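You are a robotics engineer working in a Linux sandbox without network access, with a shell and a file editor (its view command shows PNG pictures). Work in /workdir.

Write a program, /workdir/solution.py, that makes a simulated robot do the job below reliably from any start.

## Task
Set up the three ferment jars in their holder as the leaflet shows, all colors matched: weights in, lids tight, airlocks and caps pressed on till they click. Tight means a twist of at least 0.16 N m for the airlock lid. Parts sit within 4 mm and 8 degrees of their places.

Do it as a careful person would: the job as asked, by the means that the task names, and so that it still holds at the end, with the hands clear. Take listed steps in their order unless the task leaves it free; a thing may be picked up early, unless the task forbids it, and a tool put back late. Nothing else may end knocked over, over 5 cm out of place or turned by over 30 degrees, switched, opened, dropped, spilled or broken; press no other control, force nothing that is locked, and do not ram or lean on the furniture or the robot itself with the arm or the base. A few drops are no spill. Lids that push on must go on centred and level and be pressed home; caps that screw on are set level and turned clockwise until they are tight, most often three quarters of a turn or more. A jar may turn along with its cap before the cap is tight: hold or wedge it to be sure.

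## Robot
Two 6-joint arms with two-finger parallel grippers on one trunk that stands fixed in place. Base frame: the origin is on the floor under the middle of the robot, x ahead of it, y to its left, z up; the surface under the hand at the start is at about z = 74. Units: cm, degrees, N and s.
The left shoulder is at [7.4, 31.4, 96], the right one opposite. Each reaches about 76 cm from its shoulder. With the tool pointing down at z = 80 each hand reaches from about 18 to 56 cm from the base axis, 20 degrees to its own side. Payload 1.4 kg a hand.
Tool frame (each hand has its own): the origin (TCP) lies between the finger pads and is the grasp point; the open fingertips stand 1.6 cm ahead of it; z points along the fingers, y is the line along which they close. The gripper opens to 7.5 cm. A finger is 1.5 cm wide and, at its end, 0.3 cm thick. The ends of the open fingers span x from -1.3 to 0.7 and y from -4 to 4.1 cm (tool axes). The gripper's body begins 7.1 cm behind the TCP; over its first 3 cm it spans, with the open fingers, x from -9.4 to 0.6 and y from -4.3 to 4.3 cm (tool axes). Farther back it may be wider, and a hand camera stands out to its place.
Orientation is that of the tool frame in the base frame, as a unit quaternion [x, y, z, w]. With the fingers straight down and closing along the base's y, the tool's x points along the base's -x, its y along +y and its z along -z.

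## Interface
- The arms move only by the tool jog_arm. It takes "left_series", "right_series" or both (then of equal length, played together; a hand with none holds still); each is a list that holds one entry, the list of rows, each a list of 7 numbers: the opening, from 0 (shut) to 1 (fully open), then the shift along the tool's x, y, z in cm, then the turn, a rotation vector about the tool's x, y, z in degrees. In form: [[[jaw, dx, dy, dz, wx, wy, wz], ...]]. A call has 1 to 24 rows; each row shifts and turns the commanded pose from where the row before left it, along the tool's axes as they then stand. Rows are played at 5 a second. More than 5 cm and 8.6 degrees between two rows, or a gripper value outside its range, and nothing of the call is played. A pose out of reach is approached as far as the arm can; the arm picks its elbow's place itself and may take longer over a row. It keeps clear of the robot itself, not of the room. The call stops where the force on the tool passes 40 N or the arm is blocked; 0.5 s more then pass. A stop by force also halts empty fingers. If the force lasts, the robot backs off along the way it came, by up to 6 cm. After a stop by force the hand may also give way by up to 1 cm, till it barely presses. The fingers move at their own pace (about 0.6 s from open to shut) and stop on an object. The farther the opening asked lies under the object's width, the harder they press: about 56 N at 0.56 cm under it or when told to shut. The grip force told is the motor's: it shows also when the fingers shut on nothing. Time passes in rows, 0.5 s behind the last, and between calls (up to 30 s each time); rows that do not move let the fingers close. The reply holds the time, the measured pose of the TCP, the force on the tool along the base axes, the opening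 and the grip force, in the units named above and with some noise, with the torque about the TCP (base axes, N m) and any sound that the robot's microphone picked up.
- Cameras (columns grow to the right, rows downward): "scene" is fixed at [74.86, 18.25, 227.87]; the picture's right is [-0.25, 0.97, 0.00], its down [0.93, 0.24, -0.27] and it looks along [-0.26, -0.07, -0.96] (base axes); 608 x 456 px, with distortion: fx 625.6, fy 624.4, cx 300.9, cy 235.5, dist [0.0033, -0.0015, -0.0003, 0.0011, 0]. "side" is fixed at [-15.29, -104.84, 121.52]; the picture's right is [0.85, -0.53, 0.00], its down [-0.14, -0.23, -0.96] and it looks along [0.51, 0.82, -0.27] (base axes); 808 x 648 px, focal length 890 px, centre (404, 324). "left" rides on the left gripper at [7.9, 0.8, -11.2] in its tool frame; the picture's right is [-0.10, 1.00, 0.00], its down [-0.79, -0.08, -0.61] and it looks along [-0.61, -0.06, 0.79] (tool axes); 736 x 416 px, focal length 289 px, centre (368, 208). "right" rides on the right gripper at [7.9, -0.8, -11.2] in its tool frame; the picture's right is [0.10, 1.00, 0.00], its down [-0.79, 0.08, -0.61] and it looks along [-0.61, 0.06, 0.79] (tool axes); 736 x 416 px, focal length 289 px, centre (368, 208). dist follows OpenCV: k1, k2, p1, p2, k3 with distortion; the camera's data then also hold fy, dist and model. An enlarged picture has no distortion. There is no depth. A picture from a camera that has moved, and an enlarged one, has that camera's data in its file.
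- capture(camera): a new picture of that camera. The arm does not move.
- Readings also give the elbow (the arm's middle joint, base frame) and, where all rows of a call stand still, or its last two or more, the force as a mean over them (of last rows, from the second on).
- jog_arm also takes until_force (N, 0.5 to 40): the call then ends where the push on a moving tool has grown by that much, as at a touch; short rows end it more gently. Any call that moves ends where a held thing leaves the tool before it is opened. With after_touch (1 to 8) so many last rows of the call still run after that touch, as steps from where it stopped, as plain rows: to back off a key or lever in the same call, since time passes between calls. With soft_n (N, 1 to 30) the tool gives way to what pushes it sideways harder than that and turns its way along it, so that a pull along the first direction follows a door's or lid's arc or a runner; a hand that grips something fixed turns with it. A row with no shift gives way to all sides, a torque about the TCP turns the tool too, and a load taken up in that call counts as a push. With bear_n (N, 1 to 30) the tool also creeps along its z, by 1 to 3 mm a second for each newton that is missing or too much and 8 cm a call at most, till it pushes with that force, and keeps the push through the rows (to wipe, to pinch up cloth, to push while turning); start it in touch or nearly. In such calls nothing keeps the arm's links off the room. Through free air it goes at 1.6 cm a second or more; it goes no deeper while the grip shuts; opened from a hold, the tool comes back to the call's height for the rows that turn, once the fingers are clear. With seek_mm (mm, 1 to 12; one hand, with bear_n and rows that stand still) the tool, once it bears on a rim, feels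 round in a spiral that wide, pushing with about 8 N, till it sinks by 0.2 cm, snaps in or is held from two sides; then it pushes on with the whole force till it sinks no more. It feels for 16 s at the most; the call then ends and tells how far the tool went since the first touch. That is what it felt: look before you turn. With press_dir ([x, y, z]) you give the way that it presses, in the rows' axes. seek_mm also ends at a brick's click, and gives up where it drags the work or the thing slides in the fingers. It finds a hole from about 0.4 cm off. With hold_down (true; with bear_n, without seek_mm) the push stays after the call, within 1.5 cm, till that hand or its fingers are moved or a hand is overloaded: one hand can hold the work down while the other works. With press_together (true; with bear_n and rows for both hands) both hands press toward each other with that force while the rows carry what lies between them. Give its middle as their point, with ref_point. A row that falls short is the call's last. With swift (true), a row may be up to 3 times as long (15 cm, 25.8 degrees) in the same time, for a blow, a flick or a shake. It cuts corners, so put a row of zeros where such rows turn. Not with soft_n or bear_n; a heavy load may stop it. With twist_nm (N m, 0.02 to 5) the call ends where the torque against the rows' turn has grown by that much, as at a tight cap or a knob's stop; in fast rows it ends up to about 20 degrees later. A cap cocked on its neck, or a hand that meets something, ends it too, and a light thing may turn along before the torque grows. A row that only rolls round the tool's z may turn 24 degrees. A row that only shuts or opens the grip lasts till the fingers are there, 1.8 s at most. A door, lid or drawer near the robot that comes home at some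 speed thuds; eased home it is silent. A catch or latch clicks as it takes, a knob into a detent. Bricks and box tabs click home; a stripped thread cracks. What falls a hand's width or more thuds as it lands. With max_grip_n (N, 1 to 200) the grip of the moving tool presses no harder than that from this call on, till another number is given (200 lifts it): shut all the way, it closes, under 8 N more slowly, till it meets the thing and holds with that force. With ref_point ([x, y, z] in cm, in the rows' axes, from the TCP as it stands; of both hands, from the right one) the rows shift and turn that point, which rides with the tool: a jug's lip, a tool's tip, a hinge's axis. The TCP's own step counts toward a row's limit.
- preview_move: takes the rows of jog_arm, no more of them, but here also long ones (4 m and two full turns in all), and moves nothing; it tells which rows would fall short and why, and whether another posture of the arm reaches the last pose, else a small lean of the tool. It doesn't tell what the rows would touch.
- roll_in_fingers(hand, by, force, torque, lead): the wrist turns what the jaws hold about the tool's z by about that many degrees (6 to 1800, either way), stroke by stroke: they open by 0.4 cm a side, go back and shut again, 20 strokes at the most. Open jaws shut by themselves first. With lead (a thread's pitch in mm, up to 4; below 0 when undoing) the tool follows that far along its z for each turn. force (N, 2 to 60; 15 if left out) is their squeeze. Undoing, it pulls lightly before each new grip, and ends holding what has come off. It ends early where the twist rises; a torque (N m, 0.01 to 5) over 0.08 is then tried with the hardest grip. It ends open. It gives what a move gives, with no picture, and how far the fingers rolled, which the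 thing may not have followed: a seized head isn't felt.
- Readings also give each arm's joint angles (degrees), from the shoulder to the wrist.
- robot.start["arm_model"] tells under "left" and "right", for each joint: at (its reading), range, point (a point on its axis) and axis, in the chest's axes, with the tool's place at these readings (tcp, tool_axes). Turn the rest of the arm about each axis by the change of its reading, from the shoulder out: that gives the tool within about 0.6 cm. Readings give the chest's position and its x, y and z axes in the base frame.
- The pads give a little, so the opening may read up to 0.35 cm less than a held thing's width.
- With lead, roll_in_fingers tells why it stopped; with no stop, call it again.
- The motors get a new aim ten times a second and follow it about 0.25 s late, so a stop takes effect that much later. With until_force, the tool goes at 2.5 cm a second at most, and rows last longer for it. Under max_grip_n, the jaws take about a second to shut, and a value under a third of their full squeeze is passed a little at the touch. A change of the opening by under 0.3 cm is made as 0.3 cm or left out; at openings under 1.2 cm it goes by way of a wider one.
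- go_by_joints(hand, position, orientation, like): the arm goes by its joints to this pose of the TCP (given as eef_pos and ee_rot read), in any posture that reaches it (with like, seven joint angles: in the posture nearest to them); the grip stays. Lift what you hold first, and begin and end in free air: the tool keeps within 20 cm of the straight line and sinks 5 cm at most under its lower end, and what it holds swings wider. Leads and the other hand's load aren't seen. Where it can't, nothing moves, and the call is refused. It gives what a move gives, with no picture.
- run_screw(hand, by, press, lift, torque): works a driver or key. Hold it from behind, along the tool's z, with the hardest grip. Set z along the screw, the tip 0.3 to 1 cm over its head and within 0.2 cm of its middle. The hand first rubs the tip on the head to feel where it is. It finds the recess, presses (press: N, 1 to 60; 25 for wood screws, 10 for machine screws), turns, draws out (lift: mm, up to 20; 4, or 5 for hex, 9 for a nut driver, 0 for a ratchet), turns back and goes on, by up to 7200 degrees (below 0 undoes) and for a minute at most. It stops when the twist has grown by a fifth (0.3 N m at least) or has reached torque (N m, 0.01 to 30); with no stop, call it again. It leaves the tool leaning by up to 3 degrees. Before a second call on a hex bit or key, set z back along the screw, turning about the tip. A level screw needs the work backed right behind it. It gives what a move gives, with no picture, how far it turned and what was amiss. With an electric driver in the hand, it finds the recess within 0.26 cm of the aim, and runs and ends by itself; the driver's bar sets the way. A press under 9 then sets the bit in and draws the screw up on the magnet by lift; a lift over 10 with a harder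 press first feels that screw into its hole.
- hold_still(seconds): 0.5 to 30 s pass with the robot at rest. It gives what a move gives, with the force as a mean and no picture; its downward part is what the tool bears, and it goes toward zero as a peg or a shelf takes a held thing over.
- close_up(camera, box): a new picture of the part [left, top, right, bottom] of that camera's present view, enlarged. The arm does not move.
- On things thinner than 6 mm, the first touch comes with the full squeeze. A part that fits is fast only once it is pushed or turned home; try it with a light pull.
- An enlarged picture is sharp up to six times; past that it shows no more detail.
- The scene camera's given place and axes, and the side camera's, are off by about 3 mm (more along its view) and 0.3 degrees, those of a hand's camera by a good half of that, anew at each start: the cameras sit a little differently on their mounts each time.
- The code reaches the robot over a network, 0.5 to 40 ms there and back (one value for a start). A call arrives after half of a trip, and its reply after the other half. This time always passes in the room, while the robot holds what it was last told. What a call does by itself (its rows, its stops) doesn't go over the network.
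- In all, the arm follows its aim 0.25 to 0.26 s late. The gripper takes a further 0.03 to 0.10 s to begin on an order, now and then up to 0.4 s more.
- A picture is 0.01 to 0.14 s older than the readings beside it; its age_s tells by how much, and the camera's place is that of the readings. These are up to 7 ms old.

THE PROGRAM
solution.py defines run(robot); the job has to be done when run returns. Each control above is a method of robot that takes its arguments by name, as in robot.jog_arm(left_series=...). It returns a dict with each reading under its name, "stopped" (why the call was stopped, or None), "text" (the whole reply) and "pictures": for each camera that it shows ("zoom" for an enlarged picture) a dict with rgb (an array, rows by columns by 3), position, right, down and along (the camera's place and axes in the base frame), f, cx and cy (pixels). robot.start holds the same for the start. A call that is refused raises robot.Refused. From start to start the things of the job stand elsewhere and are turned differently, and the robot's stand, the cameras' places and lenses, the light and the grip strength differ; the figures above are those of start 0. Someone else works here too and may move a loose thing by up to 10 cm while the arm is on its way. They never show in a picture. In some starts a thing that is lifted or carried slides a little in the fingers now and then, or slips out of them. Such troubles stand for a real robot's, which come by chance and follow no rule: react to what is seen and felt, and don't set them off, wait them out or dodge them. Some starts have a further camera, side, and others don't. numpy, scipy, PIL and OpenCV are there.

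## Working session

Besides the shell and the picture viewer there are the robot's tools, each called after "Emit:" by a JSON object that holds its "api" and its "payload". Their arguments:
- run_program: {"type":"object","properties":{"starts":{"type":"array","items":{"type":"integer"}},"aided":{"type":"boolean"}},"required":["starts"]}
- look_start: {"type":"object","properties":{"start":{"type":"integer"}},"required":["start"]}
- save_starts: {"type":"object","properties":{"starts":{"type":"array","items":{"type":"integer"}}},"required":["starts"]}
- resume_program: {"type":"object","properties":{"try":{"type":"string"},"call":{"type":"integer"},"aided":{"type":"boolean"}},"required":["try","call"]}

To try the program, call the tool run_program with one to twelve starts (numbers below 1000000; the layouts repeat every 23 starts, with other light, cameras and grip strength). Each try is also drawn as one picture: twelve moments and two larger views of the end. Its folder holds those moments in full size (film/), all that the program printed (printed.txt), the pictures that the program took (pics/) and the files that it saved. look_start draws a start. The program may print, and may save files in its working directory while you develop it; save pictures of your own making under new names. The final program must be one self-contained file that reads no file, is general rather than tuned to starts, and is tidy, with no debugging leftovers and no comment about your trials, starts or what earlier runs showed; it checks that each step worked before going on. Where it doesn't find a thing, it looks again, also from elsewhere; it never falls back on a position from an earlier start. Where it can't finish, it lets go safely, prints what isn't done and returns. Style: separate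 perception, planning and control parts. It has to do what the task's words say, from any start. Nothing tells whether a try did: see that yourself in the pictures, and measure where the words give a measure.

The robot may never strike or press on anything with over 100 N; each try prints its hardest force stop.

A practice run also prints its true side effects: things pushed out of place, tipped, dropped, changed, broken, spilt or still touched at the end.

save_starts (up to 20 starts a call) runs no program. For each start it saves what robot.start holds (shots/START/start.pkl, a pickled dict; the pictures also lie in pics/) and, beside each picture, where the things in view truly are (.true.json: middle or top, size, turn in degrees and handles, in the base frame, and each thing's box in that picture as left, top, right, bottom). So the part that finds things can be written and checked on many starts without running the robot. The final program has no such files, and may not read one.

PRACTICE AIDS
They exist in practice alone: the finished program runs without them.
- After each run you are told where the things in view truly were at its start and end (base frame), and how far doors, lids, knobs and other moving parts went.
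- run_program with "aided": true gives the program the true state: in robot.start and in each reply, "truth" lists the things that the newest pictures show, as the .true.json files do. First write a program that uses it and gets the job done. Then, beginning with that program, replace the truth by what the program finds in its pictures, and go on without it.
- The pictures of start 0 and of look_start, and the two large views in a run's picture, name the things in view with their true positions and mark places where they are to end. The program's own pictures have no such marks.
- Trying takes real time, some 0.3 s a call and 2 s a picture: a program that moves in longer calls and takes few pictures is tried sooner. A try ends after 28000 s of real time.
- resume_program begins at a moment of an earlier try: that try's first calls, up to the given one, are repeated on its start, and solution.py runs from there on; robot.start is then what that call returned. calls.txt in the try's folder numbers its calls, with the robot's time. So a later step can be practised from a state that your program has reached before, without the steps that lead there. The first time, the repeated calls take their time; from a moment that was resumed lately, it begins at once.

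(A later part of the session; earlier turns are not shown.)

View /workdir/tmp/a.png

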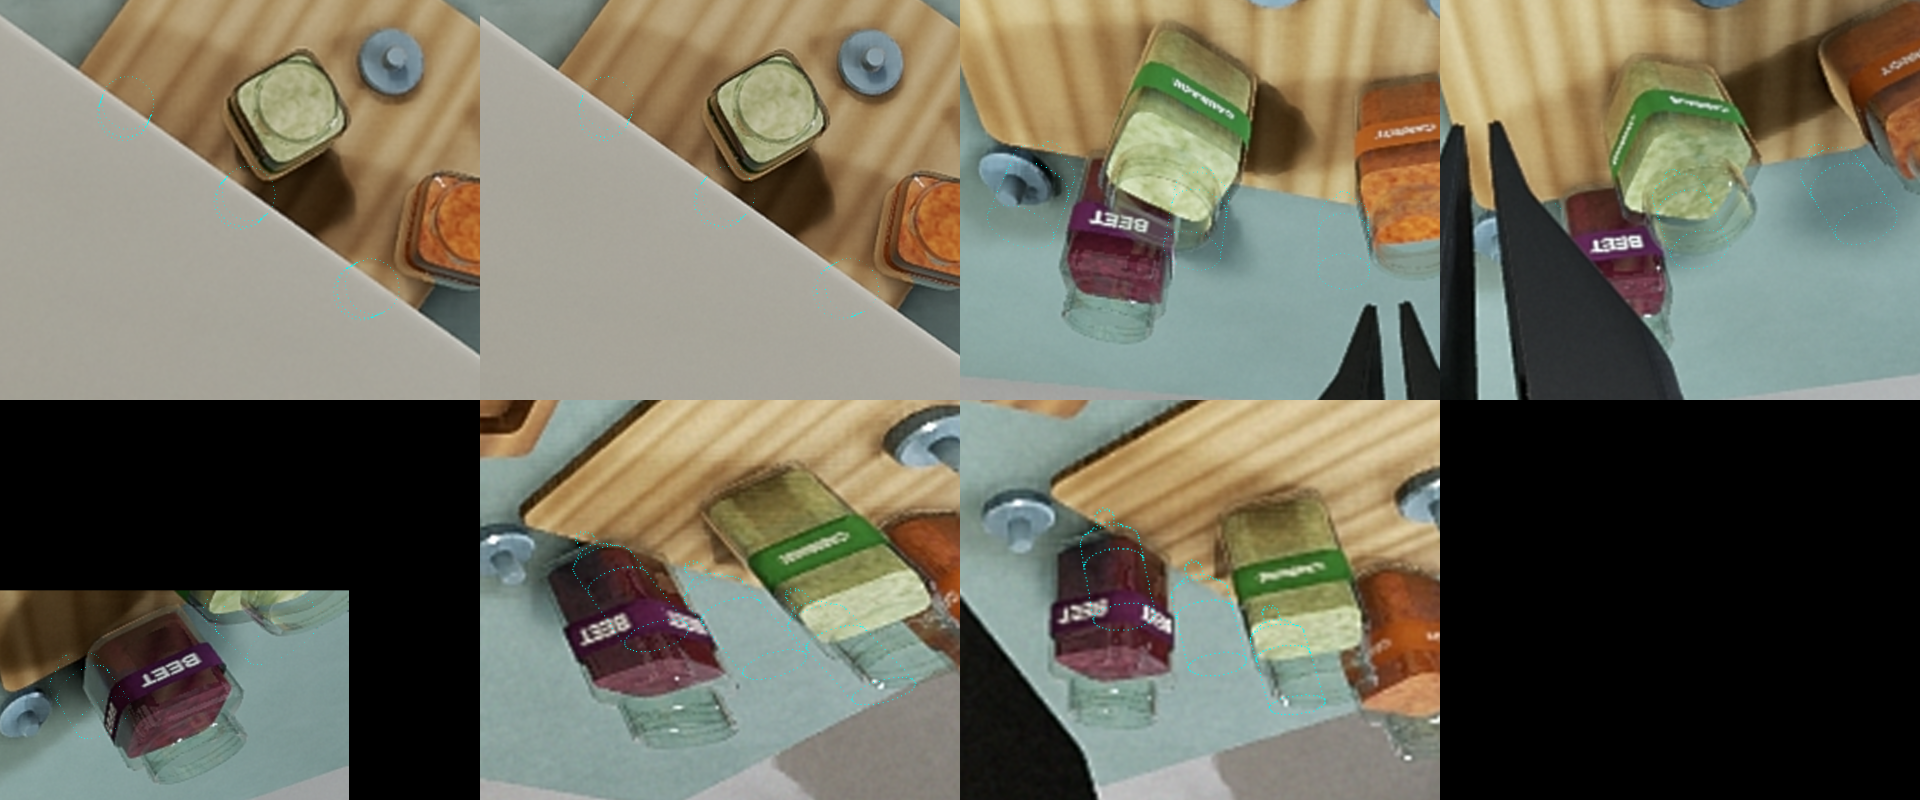

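View /workdir/tmp/b.png

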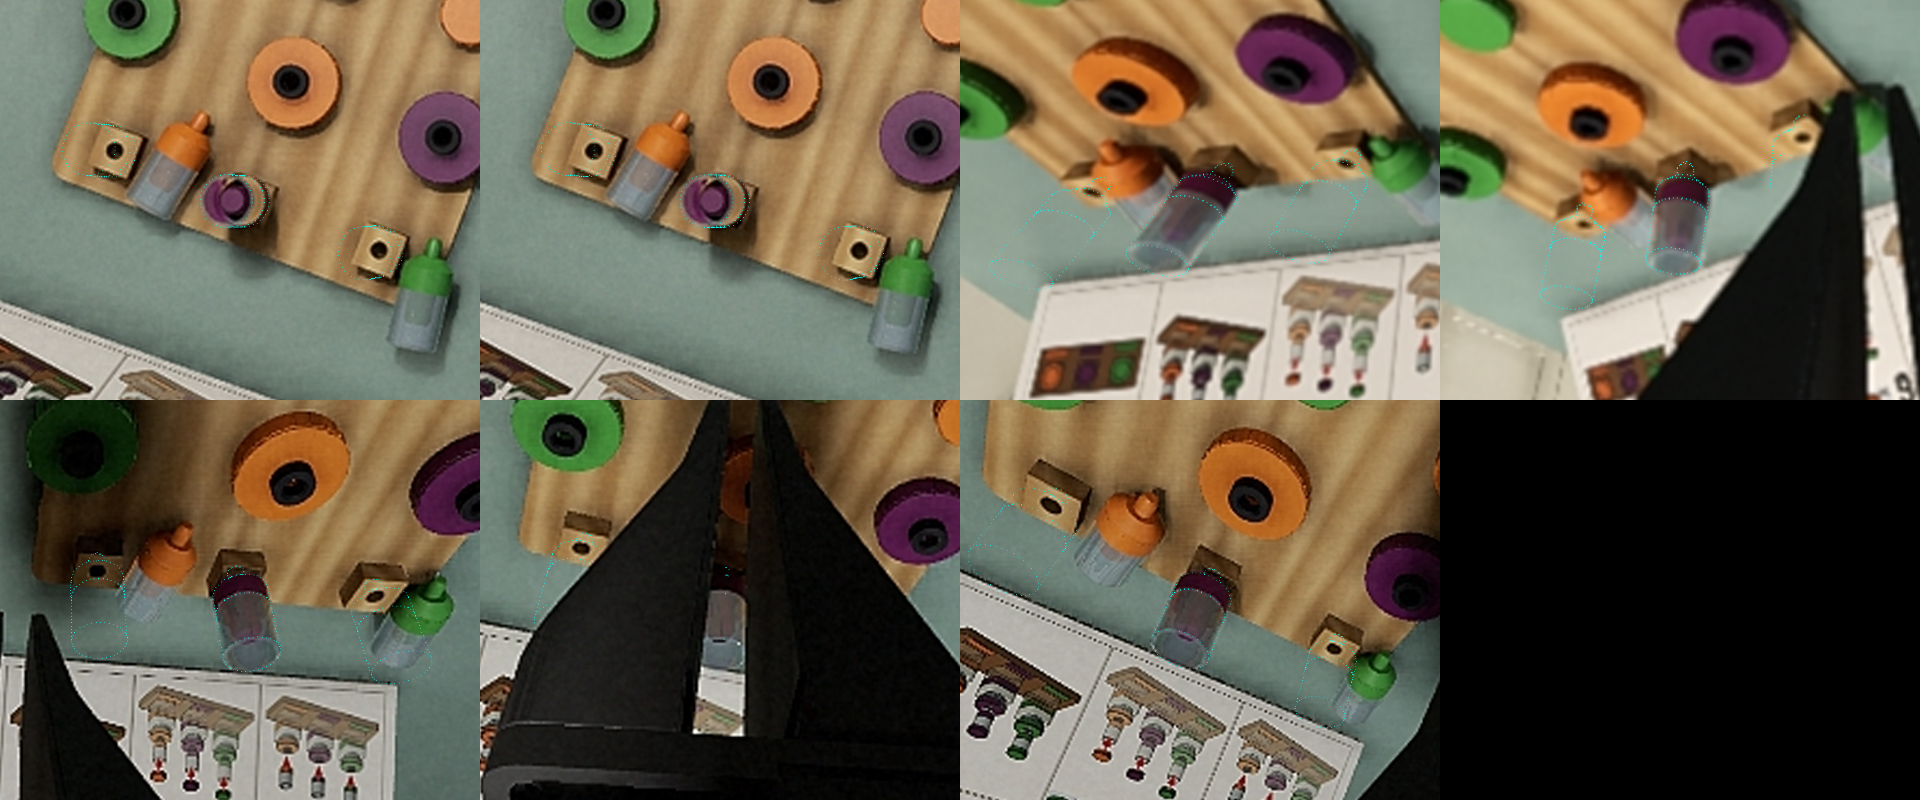

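```bash
cd /workdir; ./L 024_start116 495 665 'follow_boards|view_seat|measure_held|line_up|confirm|post_sp' | cut -c1-150; echo; ./L 024_start118 495 580 'view_seat|measure_held|line_up|confirm|post_sp|follow_boards holder' | cut -c1-130 | awk 'NR%1==0' | head -60
```

```text
[498 732s] shut green lid w 5.71 grip 31.7 est-true [-0.09 -0.51 -0.1] tilt 0/0
[500 741s] ODD jog_arm {'stopped': 'stopped in row 24 (left hand): the torque grew by the amount asked; the commanded pose is now the measured one', '
[500 741s] twist 167 of 180 stiff True tq [0. 0.08 -0.03] F [0.5 -0.2 0.5] w 5.71
[504 750s] shut green lid w 5.65 grip 31.9 est-true [-0.19 -0.66 -0.08] tilt 0/0
[506 753s] ODD jog_arm {'stopped': 'stopped in row 4 (left hand): the torque grew by the amount asked; the commanded pose is now the measured one', 's
[506 753s] twist 4 of 40 stiff True tq [0.01 0.13 0.02] F [0.5 -0.4 1.8] w 5.65
[515 765s] SURVEY missing ['purple airlock']
[535 797s] CHECKPOINT orange airlock
[535 797s] HOLD orange airlock right h3.1 t120 at [57.22 -21.29 76.49]
[538 810s] look 238 inspect airlock x1 score 0.69 len 24 surp 1.4 [0.33 0.33 -0.07] [-0. -0. -0.1]
[545 817s] look 239 inspect airlock x1 score 0.74 len 23 surp 0.1 [0.03 0.06 -0.03] [-0. -0. 0.3]
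[549 820s] look 240 inspect airlock x1 score 0.72 len 23 surp 0.0 [0.01 -0.07 0.01] [-0. -0.1 -0.2]
[549 820s] centre_fingers orange airlock shift [0.04 -0.01 -0.02] miss [0.15 0.12 0.14] turn 0.4 q [8. 52. 81. 13. 91. 23.]
[550 821s] shut orange airlock w 3.10 grip 32.0 est-true [-0.32 -0.32 0.06] tilt 89/90
[552 823s] SETDOWN [34. -18.52 75.61]
[557 832s] lower h=-0.19 lateral [0.05 -0.29] F [-3.1 -0.5 4.2]
[561 836s] look 243 inspect airlock x1 score 0.64 len 23 surp 0.2 [0.01 -0.03 0.12] [0.4 -0. -0.2]
[561 836s] HOLD orange airlock right h5.6 t52 at [34.01 -18.8 75.52]
[564 840s] look 244 inspect airlock x1 score 0.56 len 23 surp 1.1 [-0.02 0.17 0.24] [0.1 -0. 0.3]
[568 843s] look 245 inspect airlock x1 score 0.53 len 23 surp 0.5 [-0.01 0.13 0.13] [1.1 -0. 0.3]
[568 843s] centre_fingers orange airlock shift [-0.02 0.13 0.17] miss [0.15 -0.11 -0.17] turn 0.3 q [49. 60. 79. 68. 112. -34.]
[569 845s] shut orange airlock w 3.02 grip 31.8 est-true [0.02 -0.29 0.32] tilt 88/90
[588 866s] lower h=-0.23 lateral [0.01 0.02] F [3.8 4. 3.1]
[592 871s] push 13 clicks 0 F [1.5 2.1 4.9] w 3.01 at [55.06 10.56 91.4]
[593 874s] ODD jog_arm {'heard': 'snap'}
[593 874s] push 19 clicks 1 F [0.4 -0.4 3.1] w 3.01 at [55.2 10.61 91.3]
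[599 878s] CHECKPOINT purple airlock
[599 878s] HOLD purple airlock right h5.6 t52 at [61.96 -16.86 75.13]
[603 888s] look 262 inspect airlock x1 score 0.61 len 20 surp 0.6 [-0.1 0.21 -0.11] [0.8 -0.5 0.]
[610 894s] look 263 inspect airlock x1 score 0.66 len 17 surp 0.6 [0.11 -0.27 0.04] [-0.1 0.7 -0.]
[612 895s] look 264 inspect airlock x1 score 0.66 len 17 surp 0.0 [0.03 -0.02 -0.02] [0. 0.3 0.]
[612 895s] centre_fingers purple airlock shift [0.18 -0.29 0.02] miss [-0.05 0.06 0.03] turn 0.4 q [18. 43. 101. -20. 104. 12.]
[613 897s] shut purple airlock w 3.13 grip 30.7 est-true [-0.12 -0.39 -0.15] tilt 2/0
[637 923s] lower h=-0.29 lateral [0.04 0.1] F [0. -1.1 3.4]
[641 928s] push 13 clicks 1 F [-3. -3.1 4.2] w 3.10 at [46.96 16.04 91.89]
[642 931s] ODD jog_arm {'heard': 'snap'}
[642 931s] push 19 clicks 2 F [-3. -2.8 1.] w 3.10 at [47.23 16.33 91.79]
[648 935s] CHECKPOINT green airlock
[648 935s] HOLD green airlock right h0.6 t135 at [59.65 7.09 75.57]
[652 948s] look 286 inspect airlock x1 score 0.70 len 16 surp 1.8 [-0.36 0.29 -0.14] [-0. 0.1 -2.6]
[656 952s] look 287 inspect airlock x1 score 0.75 len 7 surp 0.5 [0.01 -0.15 0.06] [-0.2 0.8 3.8]
[660 955s] look 288 inspect airlock x1 score 0.56 len 7 surp 1.4 [-0.12 0.28 0.09] [-1. 3.2 0.8]
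[664 958s] look 289 inspect airlock x1 score 0.63 len 8 surp 0.6 [0.01 -0.24 -0.03] [0.6 -1.8 0.1]
[665 960s] PRINT green airlock: the fingers stay 0.6 cm from their place on the green airlock
[665 960s] HOLD green airlock right h0.6 t120 at [59.24 7.14 75.7]

[495 744s] SURVEY missing ['green airlock', 'purple airlock', 'orange airlock']
[515 777s] look 200 follow_boards parts tray x1 score 0.38 len 119 surp 2.0 [0.08 0.21 -0.04] [0. 0. 0.1]
[515 777s] look 201 follow_boards parts tray x1 score 0.37 len 114 surp 0.4 [0.01 0.05 -0.02] [0. 0. 0.]
[515 777s] look 202 follow_boards jar tray x1 score 0.52 len 97 surp 0.1 [0.01 0.02 0.] [0. -0. 0.1]
[515 777s] look 203 follow_boards jar tray x1 score 0.51 len 97 surp 0.1 [-0.02 -0.01 0.01] [0. -0. 0.]
[515 777s] look 208 follow_boards parts tray x1 score 0.58 len 97 surp 0.8 [-0.12 -0.09 0.04] [-0.1 0.1 -0.1]
[515 777s] look 210 follow_boards parts tray x1 score 0.64 len 91 surp 2.8 [-0.12 -0.09 -0.1] [-0.1 0.2 0.1]
[515 777s] look 211 follow_boards jar tray x1 score 0.75 len 85 surp 1.4 [-0.08 0.06 -0.03] [0.1 0. -0.1]
[515 777s] look 212 follow_boards parts tray x1 score 0.52 len 83 surp 2.6 [-0.25 0. -0.19] [0.1 0.2 -0.2]
[515 777s] look 213 follow_boards parts tray x1 score 0.58 len 76 surp 0.2 [-0. 0.01 0.03] [-0. -0. 0.]
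[515 777s] look 214 follow_boards jar tray x1 score 0.76 len 60 surp 0.3 [0.02 0.02 0.05] [0. -0.1 0.]
[515 777s] look 215 follow_boards parts tray x1 score 0.56 len 52 surp 0.1 [-0.03 -0.02 -0.] [-0. 0. 0.]
[515 777s] look 216 follow_boards jar tray x1 score 0.84 len 49 surp 1.1 [0.06 0.05 0.06] [0.1 -0.1 -0.1]
[515 777s] look 218 follow_boards jar tray x1 score 0.77 len 39 surp 0.5 [-0.06 -0.04 -0.14] [-0.1 0.1 0.]
[515 777s] SURVEY missing ['orange airlock']
[536 810s] look 222 follow_boards parts tray x1 score 0.42 len 102 surp 0.3 [0.01 0.04 -0.03] [0. -0. -0.]
[536 810s] look 223 follow_boards parts tray x1 score 0.42 len 98 surp 0.3 [0.02 0.04 -0.02] [0. -0. -0.]
[536 810s] look 224 follow_boards jar tray x1 score 0.52 len 97 surp 0.1 [0.03 -0.01 -0.] [-0. -0. 0.]
[536 810s] look 225 follow_boards jar tray x1 score 0.51 len 97 surp 0.0 [-0. -0.01 0.01] [0. -0. -0.]
[536 810s] look 230 follow_boards parts tray x1 score 0.69 len 78 surp 0.3 [0.01 0.02 0.01] [-0. -0. 0.1]
[536 810s] look 232 follow_boards jar tray x1 score 0.82 len 64 surp 1.5 [0.05 0.12 0.05] [0.1 -0.1 -0.]
[536 810s] look 233 follow_boards jar tray x1 score 0.78 len 55 surp 1.0 [0.08 0.06 0.1] [0.1 -0.1 0.]
[536 810s] look 234 follow_boards parts tray x1 score 0.63 len 52 surp 1.2 [0. -0.09 0.16] [-0.2 -0.1 -0.1]
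[536 810s] look 235 follow_boards parts tray x1 score 0.68 len 50 surp 2.9 [-0.09 -0.13 -0.12] [-0.1 0.3 -0.]
[536 810s] look 236 follow_boards parts tray x1 score 0.70 len 46 surp 0.7 [0.1 -0.01 0.02] [-0. -0.1 -0.1]
[536 810s] look 237 follow_boards jar tray x1 score 0.84 len 40 surp 1.6 [0.12 0.06 0.06] [0.1 -0.1 -0.]
[536 810s] CHECKPOINT orange airlock
[536 810s] HOLD orange airlock right h5.6 t45 at [56.79 -17.35 75.02]
[538 822s] PRINT orange airlock: the orange airlock has moved
[538 822s] HOLD orange airlock right h4.4 t45 at [56.63 -26.19 75.08]
[541 824s] look 238 inspect airlock x1 score 0.20 len 5 surp 2.0 [-0.35 -0.07 -0.26] [0.5 -1.5 0.]
[541 824s] look 239 inspect airlock x1 score 0.28 len 2 surp 0.3 [-0.25 -0.09 -0.15] [-0.4 -0.4 0.]
[541 824s] PRINT orange airlock: the orange airlock is not where it was
[544 834s] look 240 follow_boards parts tray x1 score 0.71 len 68 surp 0.4 [-0.02 -0.08 0.04] [-0.1 -0. -0.]
[548 840s] SURVEY missing ['orange airlock']
[567 873s] look 250 follow_boards parts tray x1 score 0.40 len 107 surp 0.3 [0.01 0.06 -0.02] [0. 0. 0.]
[567 873s] look 251 follow_boards parts tray x1 score 0.40 len 103 surp 0.2 [0.01 0.03 -0.02] [0. -0. -0.]
[567 873s] look 252 follow_boards jar tray x1 score 0.51 len 97 surp 0.0 [-0.01 -0.03 0.01] [0. -0. 0.]
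[567 873s] look 253 follow_boards jar tray x1 score 0.52 len 97 surp 0.0 [0.01 0. -0.] [0. -0. 0.]
[567 873s] look 259 follow_boards jar tray x1 score 0.75 len 83 surp 1.7 [-0.11 0.09 -0.] [0.1 -0. -0.]
[567 873s] look 260 follow_boards parts tray x1 score 0.70 len 79 surp 2.9 [-0.09 -0.09 -0.11] [-0.1 0.2 0.1]
[567 873s] look 261 follow_boards parts tray x1 score 0.66 len 77 surp 1.2 [-0.12 -0.12 0.09] [-0.1 0. -0.2]
[567 873s] look 262 follow_boards jar tray x1 score 0.76 len 60 surp 0.1 [-0.01 0.01 0.01] [-0. -0. -0.]
[567 873s] look 263 follow_boards parts tray x1 score 0.63 len 63 surp 1.5 [-0.18 0.01 -0.15] [0.1 0.2 -0.1]
[567 873s] look 264 follow_boards parts tray x1 score 0.71 len 54 surp 0.2 [0.05 0.03 0.03] [0. -0.1 0.]
[567 873s] look 265 follow_boards jar tray x1 score 0.84 len 49 surp 0.3 [-0.02 0.03 0.02] [0. 0. -0.1]
[567 873s] look 266 follow_boards jar tray x1 score 0.75 len 37 surp 0.5 [-0.15 0.01 -0.06] [-0.1 0.1 0.1]
[567 873s] HOLD orange airlock right h5.6 t52 at [56.79 -35.06 74.96]
[570 881s] look 268 inspect airlock x1 score 0.54 len 20 surp 0.3 [-0.05 -0.07 0.] [-0.6 -2. -0.]
[574 884s] look 269 inspect airlock x1 score 0.64 len 18 surp 0.1 [-0.02 -0.04 0.05] [-0.1 -0.6 -0.]
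[574 884s] centre_fingers orange airlock shift [-0.04 -0.04 0.05] miss [0.16 0.08 0.06] turn 0.5 q [-8. 33. 118. -27. 84. -4.]
[575 886s] shut orange airlock w 3.12 grip 34.6 est-true [-0.15 0.2 -0.18] tilt 1/1
```

```bash
cd /workdir && wc -l src/*.py && cat build.sh && cat src/a_head.py src/b_shapes.py
```

```text
   101 src/a_head.py
   294 src/b_shapes.py
   208 src/c_vision.py
   212 src/d_detect.py
   478 src/e_model.py
   200 src/f_plan.py
   271 src/f_tasks.py
   226 src/g_control.py
   364 src/h_skills.py
   116 src/i_job.py
  2470 total
cd /workdir; cat src/*.py > lib.py
"""Sets up three ferment jars in their holder: jars, weights, lids, airlocks, caps.

Lengths are in cm and forces in N. A pose is a 4x4 matrix, in the base frame unless named otherwise.
"""
import contextlib
import functools
import itertools
from typing import NamedTuple

import cv2
import numpy as np
from scipy.optimize import least_squares
from scipy.spatial import ConvexHull
from scipy.spatial.transform import Rotation

UP = np.array([0.0, 0.0, 1.0])
DEG = np.pi / 180


def first(option):
    return option[0]


# ======================================================================================
# Geometry
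# ======================================================================================

def unit(v):
    v = np.asarray(v, float)
    return v / (np.sqrt((v * v).sum(-1, keepdims=True)) + 1e-12)


def rot(vector):
    return cv2.Rodrigues(np.asarray(vector, float))[0]


def rotvec(matrix):
    return Rotation.from_matrix(matrix[:3, :3]).as_rotvec()


def pose(position=(0, 0, 0), rotation=None):
    T = np.eye(4)
    T[:3, 3] = position
    if rotation is not None:
        T[:3, :3] = rotation
    return T


def inv(T):
    return pose(-T[:3, :3].T @ T[:3, 3], T[:3, :3].T)


def apply(T, points):
    return np.asarray(points, float) @ T[:3, :3].T + T[:3, 3]


def shifted(T, shift):
    return pose(T[:3, 3] + shift, T[:3, :3])


def moved(poses, shifts):
    poses = poses.copy()
    poses[..., :3, 3] += shifts
    return poses


def turned(T, vector, about):
    """T turned by a rotation vector about a point."""
    R = rot(vector)
    return pose(about + R @ (T[:3, 3] - about), R @ T[:3, :3])


def difference(A, B):
    """Shift and rotation vector that lead from pose B to pose A."""
    return np.r_[A[:3, 3] - B[:3, 3], rotvec(A[:3, :3] @ B[:3, :3].T)]


def stepped(T, step):
    return pose(T[:3, 3] + step[:3], rot(step[3:]) @ T[:3, :3])


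def turn_between(a, b):
    """The shortest rotation vector that takes direction a to direction b."""
    axis = np.cross(unit(a), unit(b))
    return unit(axis) * np.arctan2(np.linalg.norm(axis), unit(a) @ unit(b))


def angle_between(a, b):
    return np.arccos(np.clip(unit(a) @ unit(b), -1, 1))


def wrap(angle, period=2 * np.pi):
    return (angle + period / 2) % period - period / 2


def heading(v):
    return np.arctan2(v[1], v[0])


def level(angle):
    return np.array([np.cos(angle), np.sin(angle), 0.0])


# ======================================================================================
# Shapes of the parts and of the gripper
# ======================================================================================

def section(z, half, corner, normals):
    """Points of a rounded square (a circle if corner == half) that face these directions."""
    n = np.c_[np.cos(normals), np.sin(normals)]
    return np.c_[(half - corner) * np.sign(n) + corner * n, np.full(len(n), z)]


def outline(z, half, corner=None, count=48):
    angles = (np.arange(count) + 0.5) * 2 * np.pi / count
    return section(z, half, half if corner is None else corner, angles)


def rectangle(z, half_x, half_y, corner):
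    points = outline(z, half_y, corner, 16)
    points[:, 0] += np.sign(points[:, 0]) * (half_x - half_y)
    return points


def box(low, high):
    return np.array(list(itertools.product(*zip(low, high))), float)


class Convex:
    """The convex hull of some points."""

    def __init__(self, points):
        self.points = np.asarray(points, float)
        planes = np.unique(ConvexHull(self.points).equations.round(5), axis=0)
        self.normals, self.offsets = planes[:, :3], planes[:, 3]
        self.centre = self.points.mean(0)
        self.radius = np.linalg.norm(self.points - self.centre, axis=1).max()

    def distance(self, points):
        """A lower bound of the distance from the hull, negative inside."""
        return (self.normals @ points.T + self.offsets[:, None]).max(0)

    def hides(self, eye, points, margin):
        """Which points have the hull, grown by margin, between themselves and the eye."""
        rays, towards = points - eye, self.centre - eye
        hidden = (rays @ towards) ** 2 > (towards @ towards - (self.radius + 0.5) ** 2) * (rays * rays).sum(1)
        if hidden.any():
            start = self.normals @ eye + self.offsets - margin
            slope = self.normals @ rays[hidden].T + 1e-9
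            t = -start[:, None] / slope
            hidden[hidden] = np.where(slope < 0, t, 0).max(0) < np.where(slope > 0, t, 1).min(0).clip(max=1)
        return hidden


def along_line(line, spacing, *more):
    """Rows of point and tangent, evenly spaced along a polyline, with more columns behind them."""
    steps = np.diff(line, axis=0)
    lengths = np.sqrt((steps * steps).sum(1))
    along = np.cumsum(lengths) - lengths
    count = max(1, int(lengths.sum() / spacing))
    at = (np.arange(count) + 0.5) * lengths.sum() / count
    index = np.searchsorted(along, at) - 1
    tangents = steps[index] / lengths[index, None]
    return np.column_stack([line[index] + tangents * (at - along[index])[:, None], tangents, np.tile(more, (count, 1))])


class Shape:
    """A rigid body: the edges that a camera can see on it, and the room that it takes up."""

    def __init__(self):
        self.curves = []      # (closed polyline, weight, weight as an outline, slopes of the faces beside it)
        self.walls = []       # (lower rim, upper rim, normals, weight): they show as silhouettes
        self.opaque = []
        self.hulls = []
        self.paints = []      # (points, paint): convex regions of one colour

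    def extent(self):
        return np.vstack([hull.points for hull in self.hulls])

    def corners(self):
        return box(self.extent.min(0), self.extent.max(0))

    def radius(self):
        return np.abs(self.extent[:, :2]).max()

    def reach(self):
        return np.linalg.norm(self.extent, axis=1).max()

    def middle(self):
        return np.array([0, 0, self.extent[:, 2].max() / 2])

    def skin(self):
        return np.vstack([surface_points(hull, 0.45) for hull in self.hulls])

    def coat(self):
        """Points on the surfaces that bear the thing's own colour."""
        return np.vstack([surface_points(Convex(points), 0.6) for points, paint in self.paints if paint == 'own'])

    def covers(self):
        """The convex regions whose colours could be taken for those of another thing."""
        return [hull.points for hull in self.opaque] if self.walls else [points for points, _ in self.paints]

    def curve(self, points, weight=1.0, as_outline=0.0, slopes=(0.0, 0.0)):
        self.curves.append((np.asarray(points, float), weight, max(weight, as_outline), *slopes))

    def solid(self, points, opaque=True):
        self.hulls.append(Convex(points))
        if opaque:
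            self.opaque.append(self.hulls[-1])

    def loft(self, sections, weight=1.0, crease=0.3, opaque=True, paint=None):
        """Adds a convex stack of sections, each (z, half width[, corner radius]).

        weight tells how clearly its outline shows, crease the same for the rims inside the outline.
        """
        sections = [(s[0], s[1], s[-1]) for s in sections]
        rises = np.diff(np.array(sections)[:, :2], axis=0)
        slopes = np.r_[-np.pi / 2, np.arctan2(-rises[:, 1], rises[:, 0]), np.pi / 2]
        for i, (s, faint) in enumerate(zip(sections, np.broadcast_to(crease, len(sections)))):
            self.curve(outline(*s), faint, weight * opaque, slopes[i:i + 2])
        angles = (np.arange(360) + 0.5) * DEG
        rims = [section(*s, angles) for s in sections]
        around = np.c_[-np.sin(angles), np.cos(angles), np.zeros(360)]
        self.walls += [(low, high, np.cross(around, high - low), weight) for low, high in zip(rims, rims[1:])]
        self.solid(np.vstack([outline(*s, count=24) for s in sections]), opaque)
        if paint:
            self.paints.append((self.hulls[-1].points, paint))

    @functools.cache
    def creases(self, spacing):
        return np.vstack([along_line(np.vstack([line, line[:1]]), spacing, *more) for line, *more in self.curves])

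    def edges(self, eye, spacing):
        """Points, tangents and weights along the edges as seen from eye, in the shape's frame."""
        rims = self.creases(spacing)
        ray, slopes = eye - rims[:, :3], rims[:, 8:]
        outward = ray[:, :1] * rims[:, 4:5] - ray[:, 1:2] * rims[:, 3:4]
        facing = np.cos(slopes) * outward + np.sin(slopes) * ray[:, 2:] > 0
        rows = [np.c_[rims[:, :6], np.where(facing[:, 0] == facing[:, 1], rims[:, 6], rims[:, 7])]]
        for low, high, normals, weight in self.walls:
            facing = (normals * (eye - low)).sum(1) > 0
            rows += [along_line(np.array([low[i], high[i]]), spacing, weight) for i in np.flatnonzero(facing != np.roll(facing, 1))]
        rows = np.vstack(rows)
        rows = rows[~self.hides(eye, rows[:, :3], -0.02)]
        return rows[:, :3], rows[:, 3:6], rows[:, 6]

    def hides(self, eye, points, margin):
        hidden = np.zeros(len(points), bool)
        for hull in self.opaque:
            hidden |= hull.hides(eye, points, margin)
        return hidden


class Group:
    """Things that are fixed to each other, as one shape in the frame of the first."""

    def __init__(self, things):
        self.members = [(thing.shape, inv(things[0].T) @ thing.T) for thing in things]

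    def edges(self, eye, spacing):
        found = []
        for shape, T in self.members:
            points, tangents, weights = shape.edges(apply(inv(T), eye), spacing)
            points, seen = apply(T, points), np.ones(len(points), bool)
            for other, O in self.members:
                if O is not T:
                    seen &= ~other.hides(apply(inv(O), eye), apply(inv(O), points), 0.03)
            found.append((points[seen], tangents[seen] @ T[:3, :3].T, weights[seen]))
        return [np.concatenate(column) for column in zip(*found)]


TABLE = 74.0
TRAY_HEIGHT = 0.8
HOLDER_SIZE = (29.0, 11.0, 1.8)
POCKET_PITCH, POCKET_OFFSET, POCKET_FLOOR, POCKET_HALF = 9.6, 1.2, 0.4, 2.98
LABEL_OFFSET = -3.86
BOARD_SIZES = {'holder': HOLDER_SIZE, 'jar tray': (20.0, 26.0, TRAY_HEIGHT), 'parts tray': (22.0, 26.0, TRAY_HEIGHT)}
STANDS, STAND_SEAT = ((8, -9), (8, 0), (8, 9)), 1.2


def holder_shape(floor=POCKET_FLOOR, half=POCKET_HALF, pitch=POCKET_PITCH, off=POCKET_OFFSET, corner=0.76, lab=LABEL_OFFSET, lx=3.13, ly=0.96, oc=0.8):
    shape = Shape()
    x, y, top = HOLDER_SIZE[0] / 2, HOLDER_SIZE[1] / 2, HOLDER_SIZE[2]
    shape.curve(rectangle(top, x, y, oc))
    shape.curve(rectangle(0, x, y, oc), 0.3)
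    for k in (-1, 0, 1):
        shape.curve(outline(top, half, corner) + (k * pitch, off, 0))
        shape.curve(outline(floor, half, corner) + (k * pitch, off, 0), 0.3)
        shape.curve(rectangle(top, lx, ly, 0.01) + (k * pitch, lab, 0), 1.5)
        shape.paints.append((shape.curves[-1][0], 'label'))
    shape.solid(box((-x + 0.3, -y, 0), (x - 0.3, off - half, top)))
    shape.solid(box((-x + 0.3, off + half, 0), (x - 0.3, y, top)))
    for left, right in ((-x, -pitch - half), (-pitch + half, -half), (half, pitch - half), (pitch + half, x)):
        shape.solid(box((left, -y + 0.3, 0), (right, y - 0.3, top)))
    return shape


def lid_shape(r=2.92, h=1.64, g=1.1, top=2.6, ch=0.15):
    shape = Shape()
    shape.loft([(0, r), (h - ch, r), (h, r - ch)], paint='own')
    shape.loft([(h, g), (top, g)], crease=0.15, paint='black')
    return shape


def cap_shape(r=1.95, h=1.33, ch=0.15, cw=0.15):
    shape = Shape()
    shape.loft([(0, r), (h - ch, r), (h, r - cw)], paint='own')
    return shape


def weight_shape(r=2.1, h=1.2, ch=0.2, lc=0.2, k=0.7, top=2.9, kc=0.2):
    shape = Shape()
    shape.loft([(0, r - lc), (lc, r), (h - ch, r), (h, r - ch)], paint='own')
    shape.loft([(h, k), (top - kc, k), (top, k - kc)], paint='own')
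    return shape


def airlock_shape(tip=0.3, taper=0.3, stem=0.5, sl=1.38, sh=0.9, cone=2.1, base=3.6, r=1.62, rt=1.6, top=7.03):
    shape = Shape()
    shape.loft([(base, rt), (top, rt)], 0.6, (0, 0.3), paint='clear')
    shape.loft([(0, tip), (taper, stem), (sl, stem)], crease=0.2, paint='own')
    shape.loft([(sl, sh), (cone, r), (base, r)], crease=(0.3, 0.5, 1), paint='own')
    return shape


def jar_shape(half=2.93, corner=1.18, b0=4.08, b1=6.1, c0=0.54, c1=7.5, ch=2.66, cc=1.09, sh=8.42, neck=2.6, n0=8.8, inner=2.41, top=10.8, gh=2.92, g0=0.1):
    shape = Shape()
    shape.loft([(b0, half, corner), (b1, half, corner)], 1.5, 1.5, paint='own')
    shape.loft([(c0, ch, cc), (c1, ch, cc)], 0.8, 0.5)
    shape.paints.append((np.vstack([outline(z, ch, cc, 16) for z in (b0, c1)]), 'own'))
    shape.loft([(g0, gh, corner), (sh, gh, corner)], 0.4, (0.2, 0.1), opaque=False)
    shape.loft([(n0, neck), (top - 0.1, neck)], 0.7, (0.2, 0.3), opaque=False)
    shape.hulls.pop()
    for k in range(8):
        angles = (k + np.array([0, 0.5, 1])) * np.pi / 4
        shape.solid([r * level(a) + z * UP for r in (inner + 0.1, neck) for a in angles for z in (sh, top)], False)
    shape.curve(outline(top, inner), 0.2)
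    return shape


def tray_shape(half_x, half_y, stands=()):
    shape = Shape()
    shape.curve(rectangle(TRAY_HEIGHT, half_x, half_y, 1.0))
    shape.curve(rectangle(0, half_x, half_y, 1.0), 0.3)
    shape.solid(np.vstack([rectangle(z, half_x, half_y, 1.0) for z in (0, TRAY_HEIGHT)]), False)
    shape.solid(np.vstack([rectangle(z, half_x, half_y, 1.0) for z in (0, TRAY_HEIGHT / 2)]))
    for x, y in stands:
        shape.curve(rectangle(2.4, 1.3, 1.3, 0.01) + (x, y, 0), 0.5)
        shape.curve(outline(2.4, 0.55) + (x, y, 0))
        shape.solid(box((x - 1.3, y - 1.3, TRAY_HEIGHT), (x + 1.3, y + 1.3, 2.4)))
        shape.paints.append((shape.hulls[-1].points, 'wood'))
    return shape


def leaflet_shape():
    """The leaflet on its easel. Its foot runs along y, and it leans back towards x."""
    shape = Shape()
    shape.solid([(x, y, z) for x, z in ((0, 0), (15, 26), (20, 0)) for y in (-21, 21)])
    shape.curve([(0, -21, 0.1), (0, 21, 0.1), (15, 21, 26), (15, -21, 26)])
    shape.paints.append((box((0, -21, 0), (1, 21, 1)) @ [[14, 0, 24.3], [0, 1, 0], [0, 0, 0]] + (0.9, 0, 1.6), 'print'))
    return shape


@functools.lru_cache(64)
def gripper_shape(width):
    """The hand in its tool frame, with the fingers that far apart."""
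    shape = Shape()
    tip = [(0.7, 1.6, 0, 0.25), (-0.9, 1.6, 0, 0.25), (0.7, -2.0, 0.1, 0.9), (-4.5, -2.0, 0.1, 0.9)]
    root = tip[2:] + [(-9.6, -4.4, 0.2, 1.6), (-9.6, -5.6, 0.2, 2.3), (0.7, -5.6, 0.2, 2.4), (0.7, -7.1, 0.2, 2.4)]
    for side in (-1, 1):
        for piece in (tip, root):
            shape.solid([(x, side * (width / 2 + y), z) for x, z, *faces in piece for y in faces])
    shape.solid(box((-9.4, -4.3, -9.5), (0.7, 4.3, -6.4)))
    shape.solid(box((-9.0, -2.9, -20.0), (-1.5, 2.9, -9.5)))
    return shape


def surface_points(hull, spacing):
    """Points all over a convex hull, about spacing apart."""
    points = []
    for a, b, c in hull.points[ConvexHull(hull.points).simplices]:
        n = int(max(np.linalg.norm(b - a), np.linalg.norm(c - a), np.linalg.norm(c - b)) / spacing * 2) + 1
        i, j = np.triu_indices(n + 1)
        points.append(a + np.outer(i, b - a) / n + np.outer(n - j, c - a) / n)
    points = np.vstack(points)
    points = points[np.argsort(-np.linalg.norm(points - hull.centre, axis=1))]
    return points[np.unique(np.round(points / spacing) @ (1, 1e3, 1e6), return_index=True)[1]]
```

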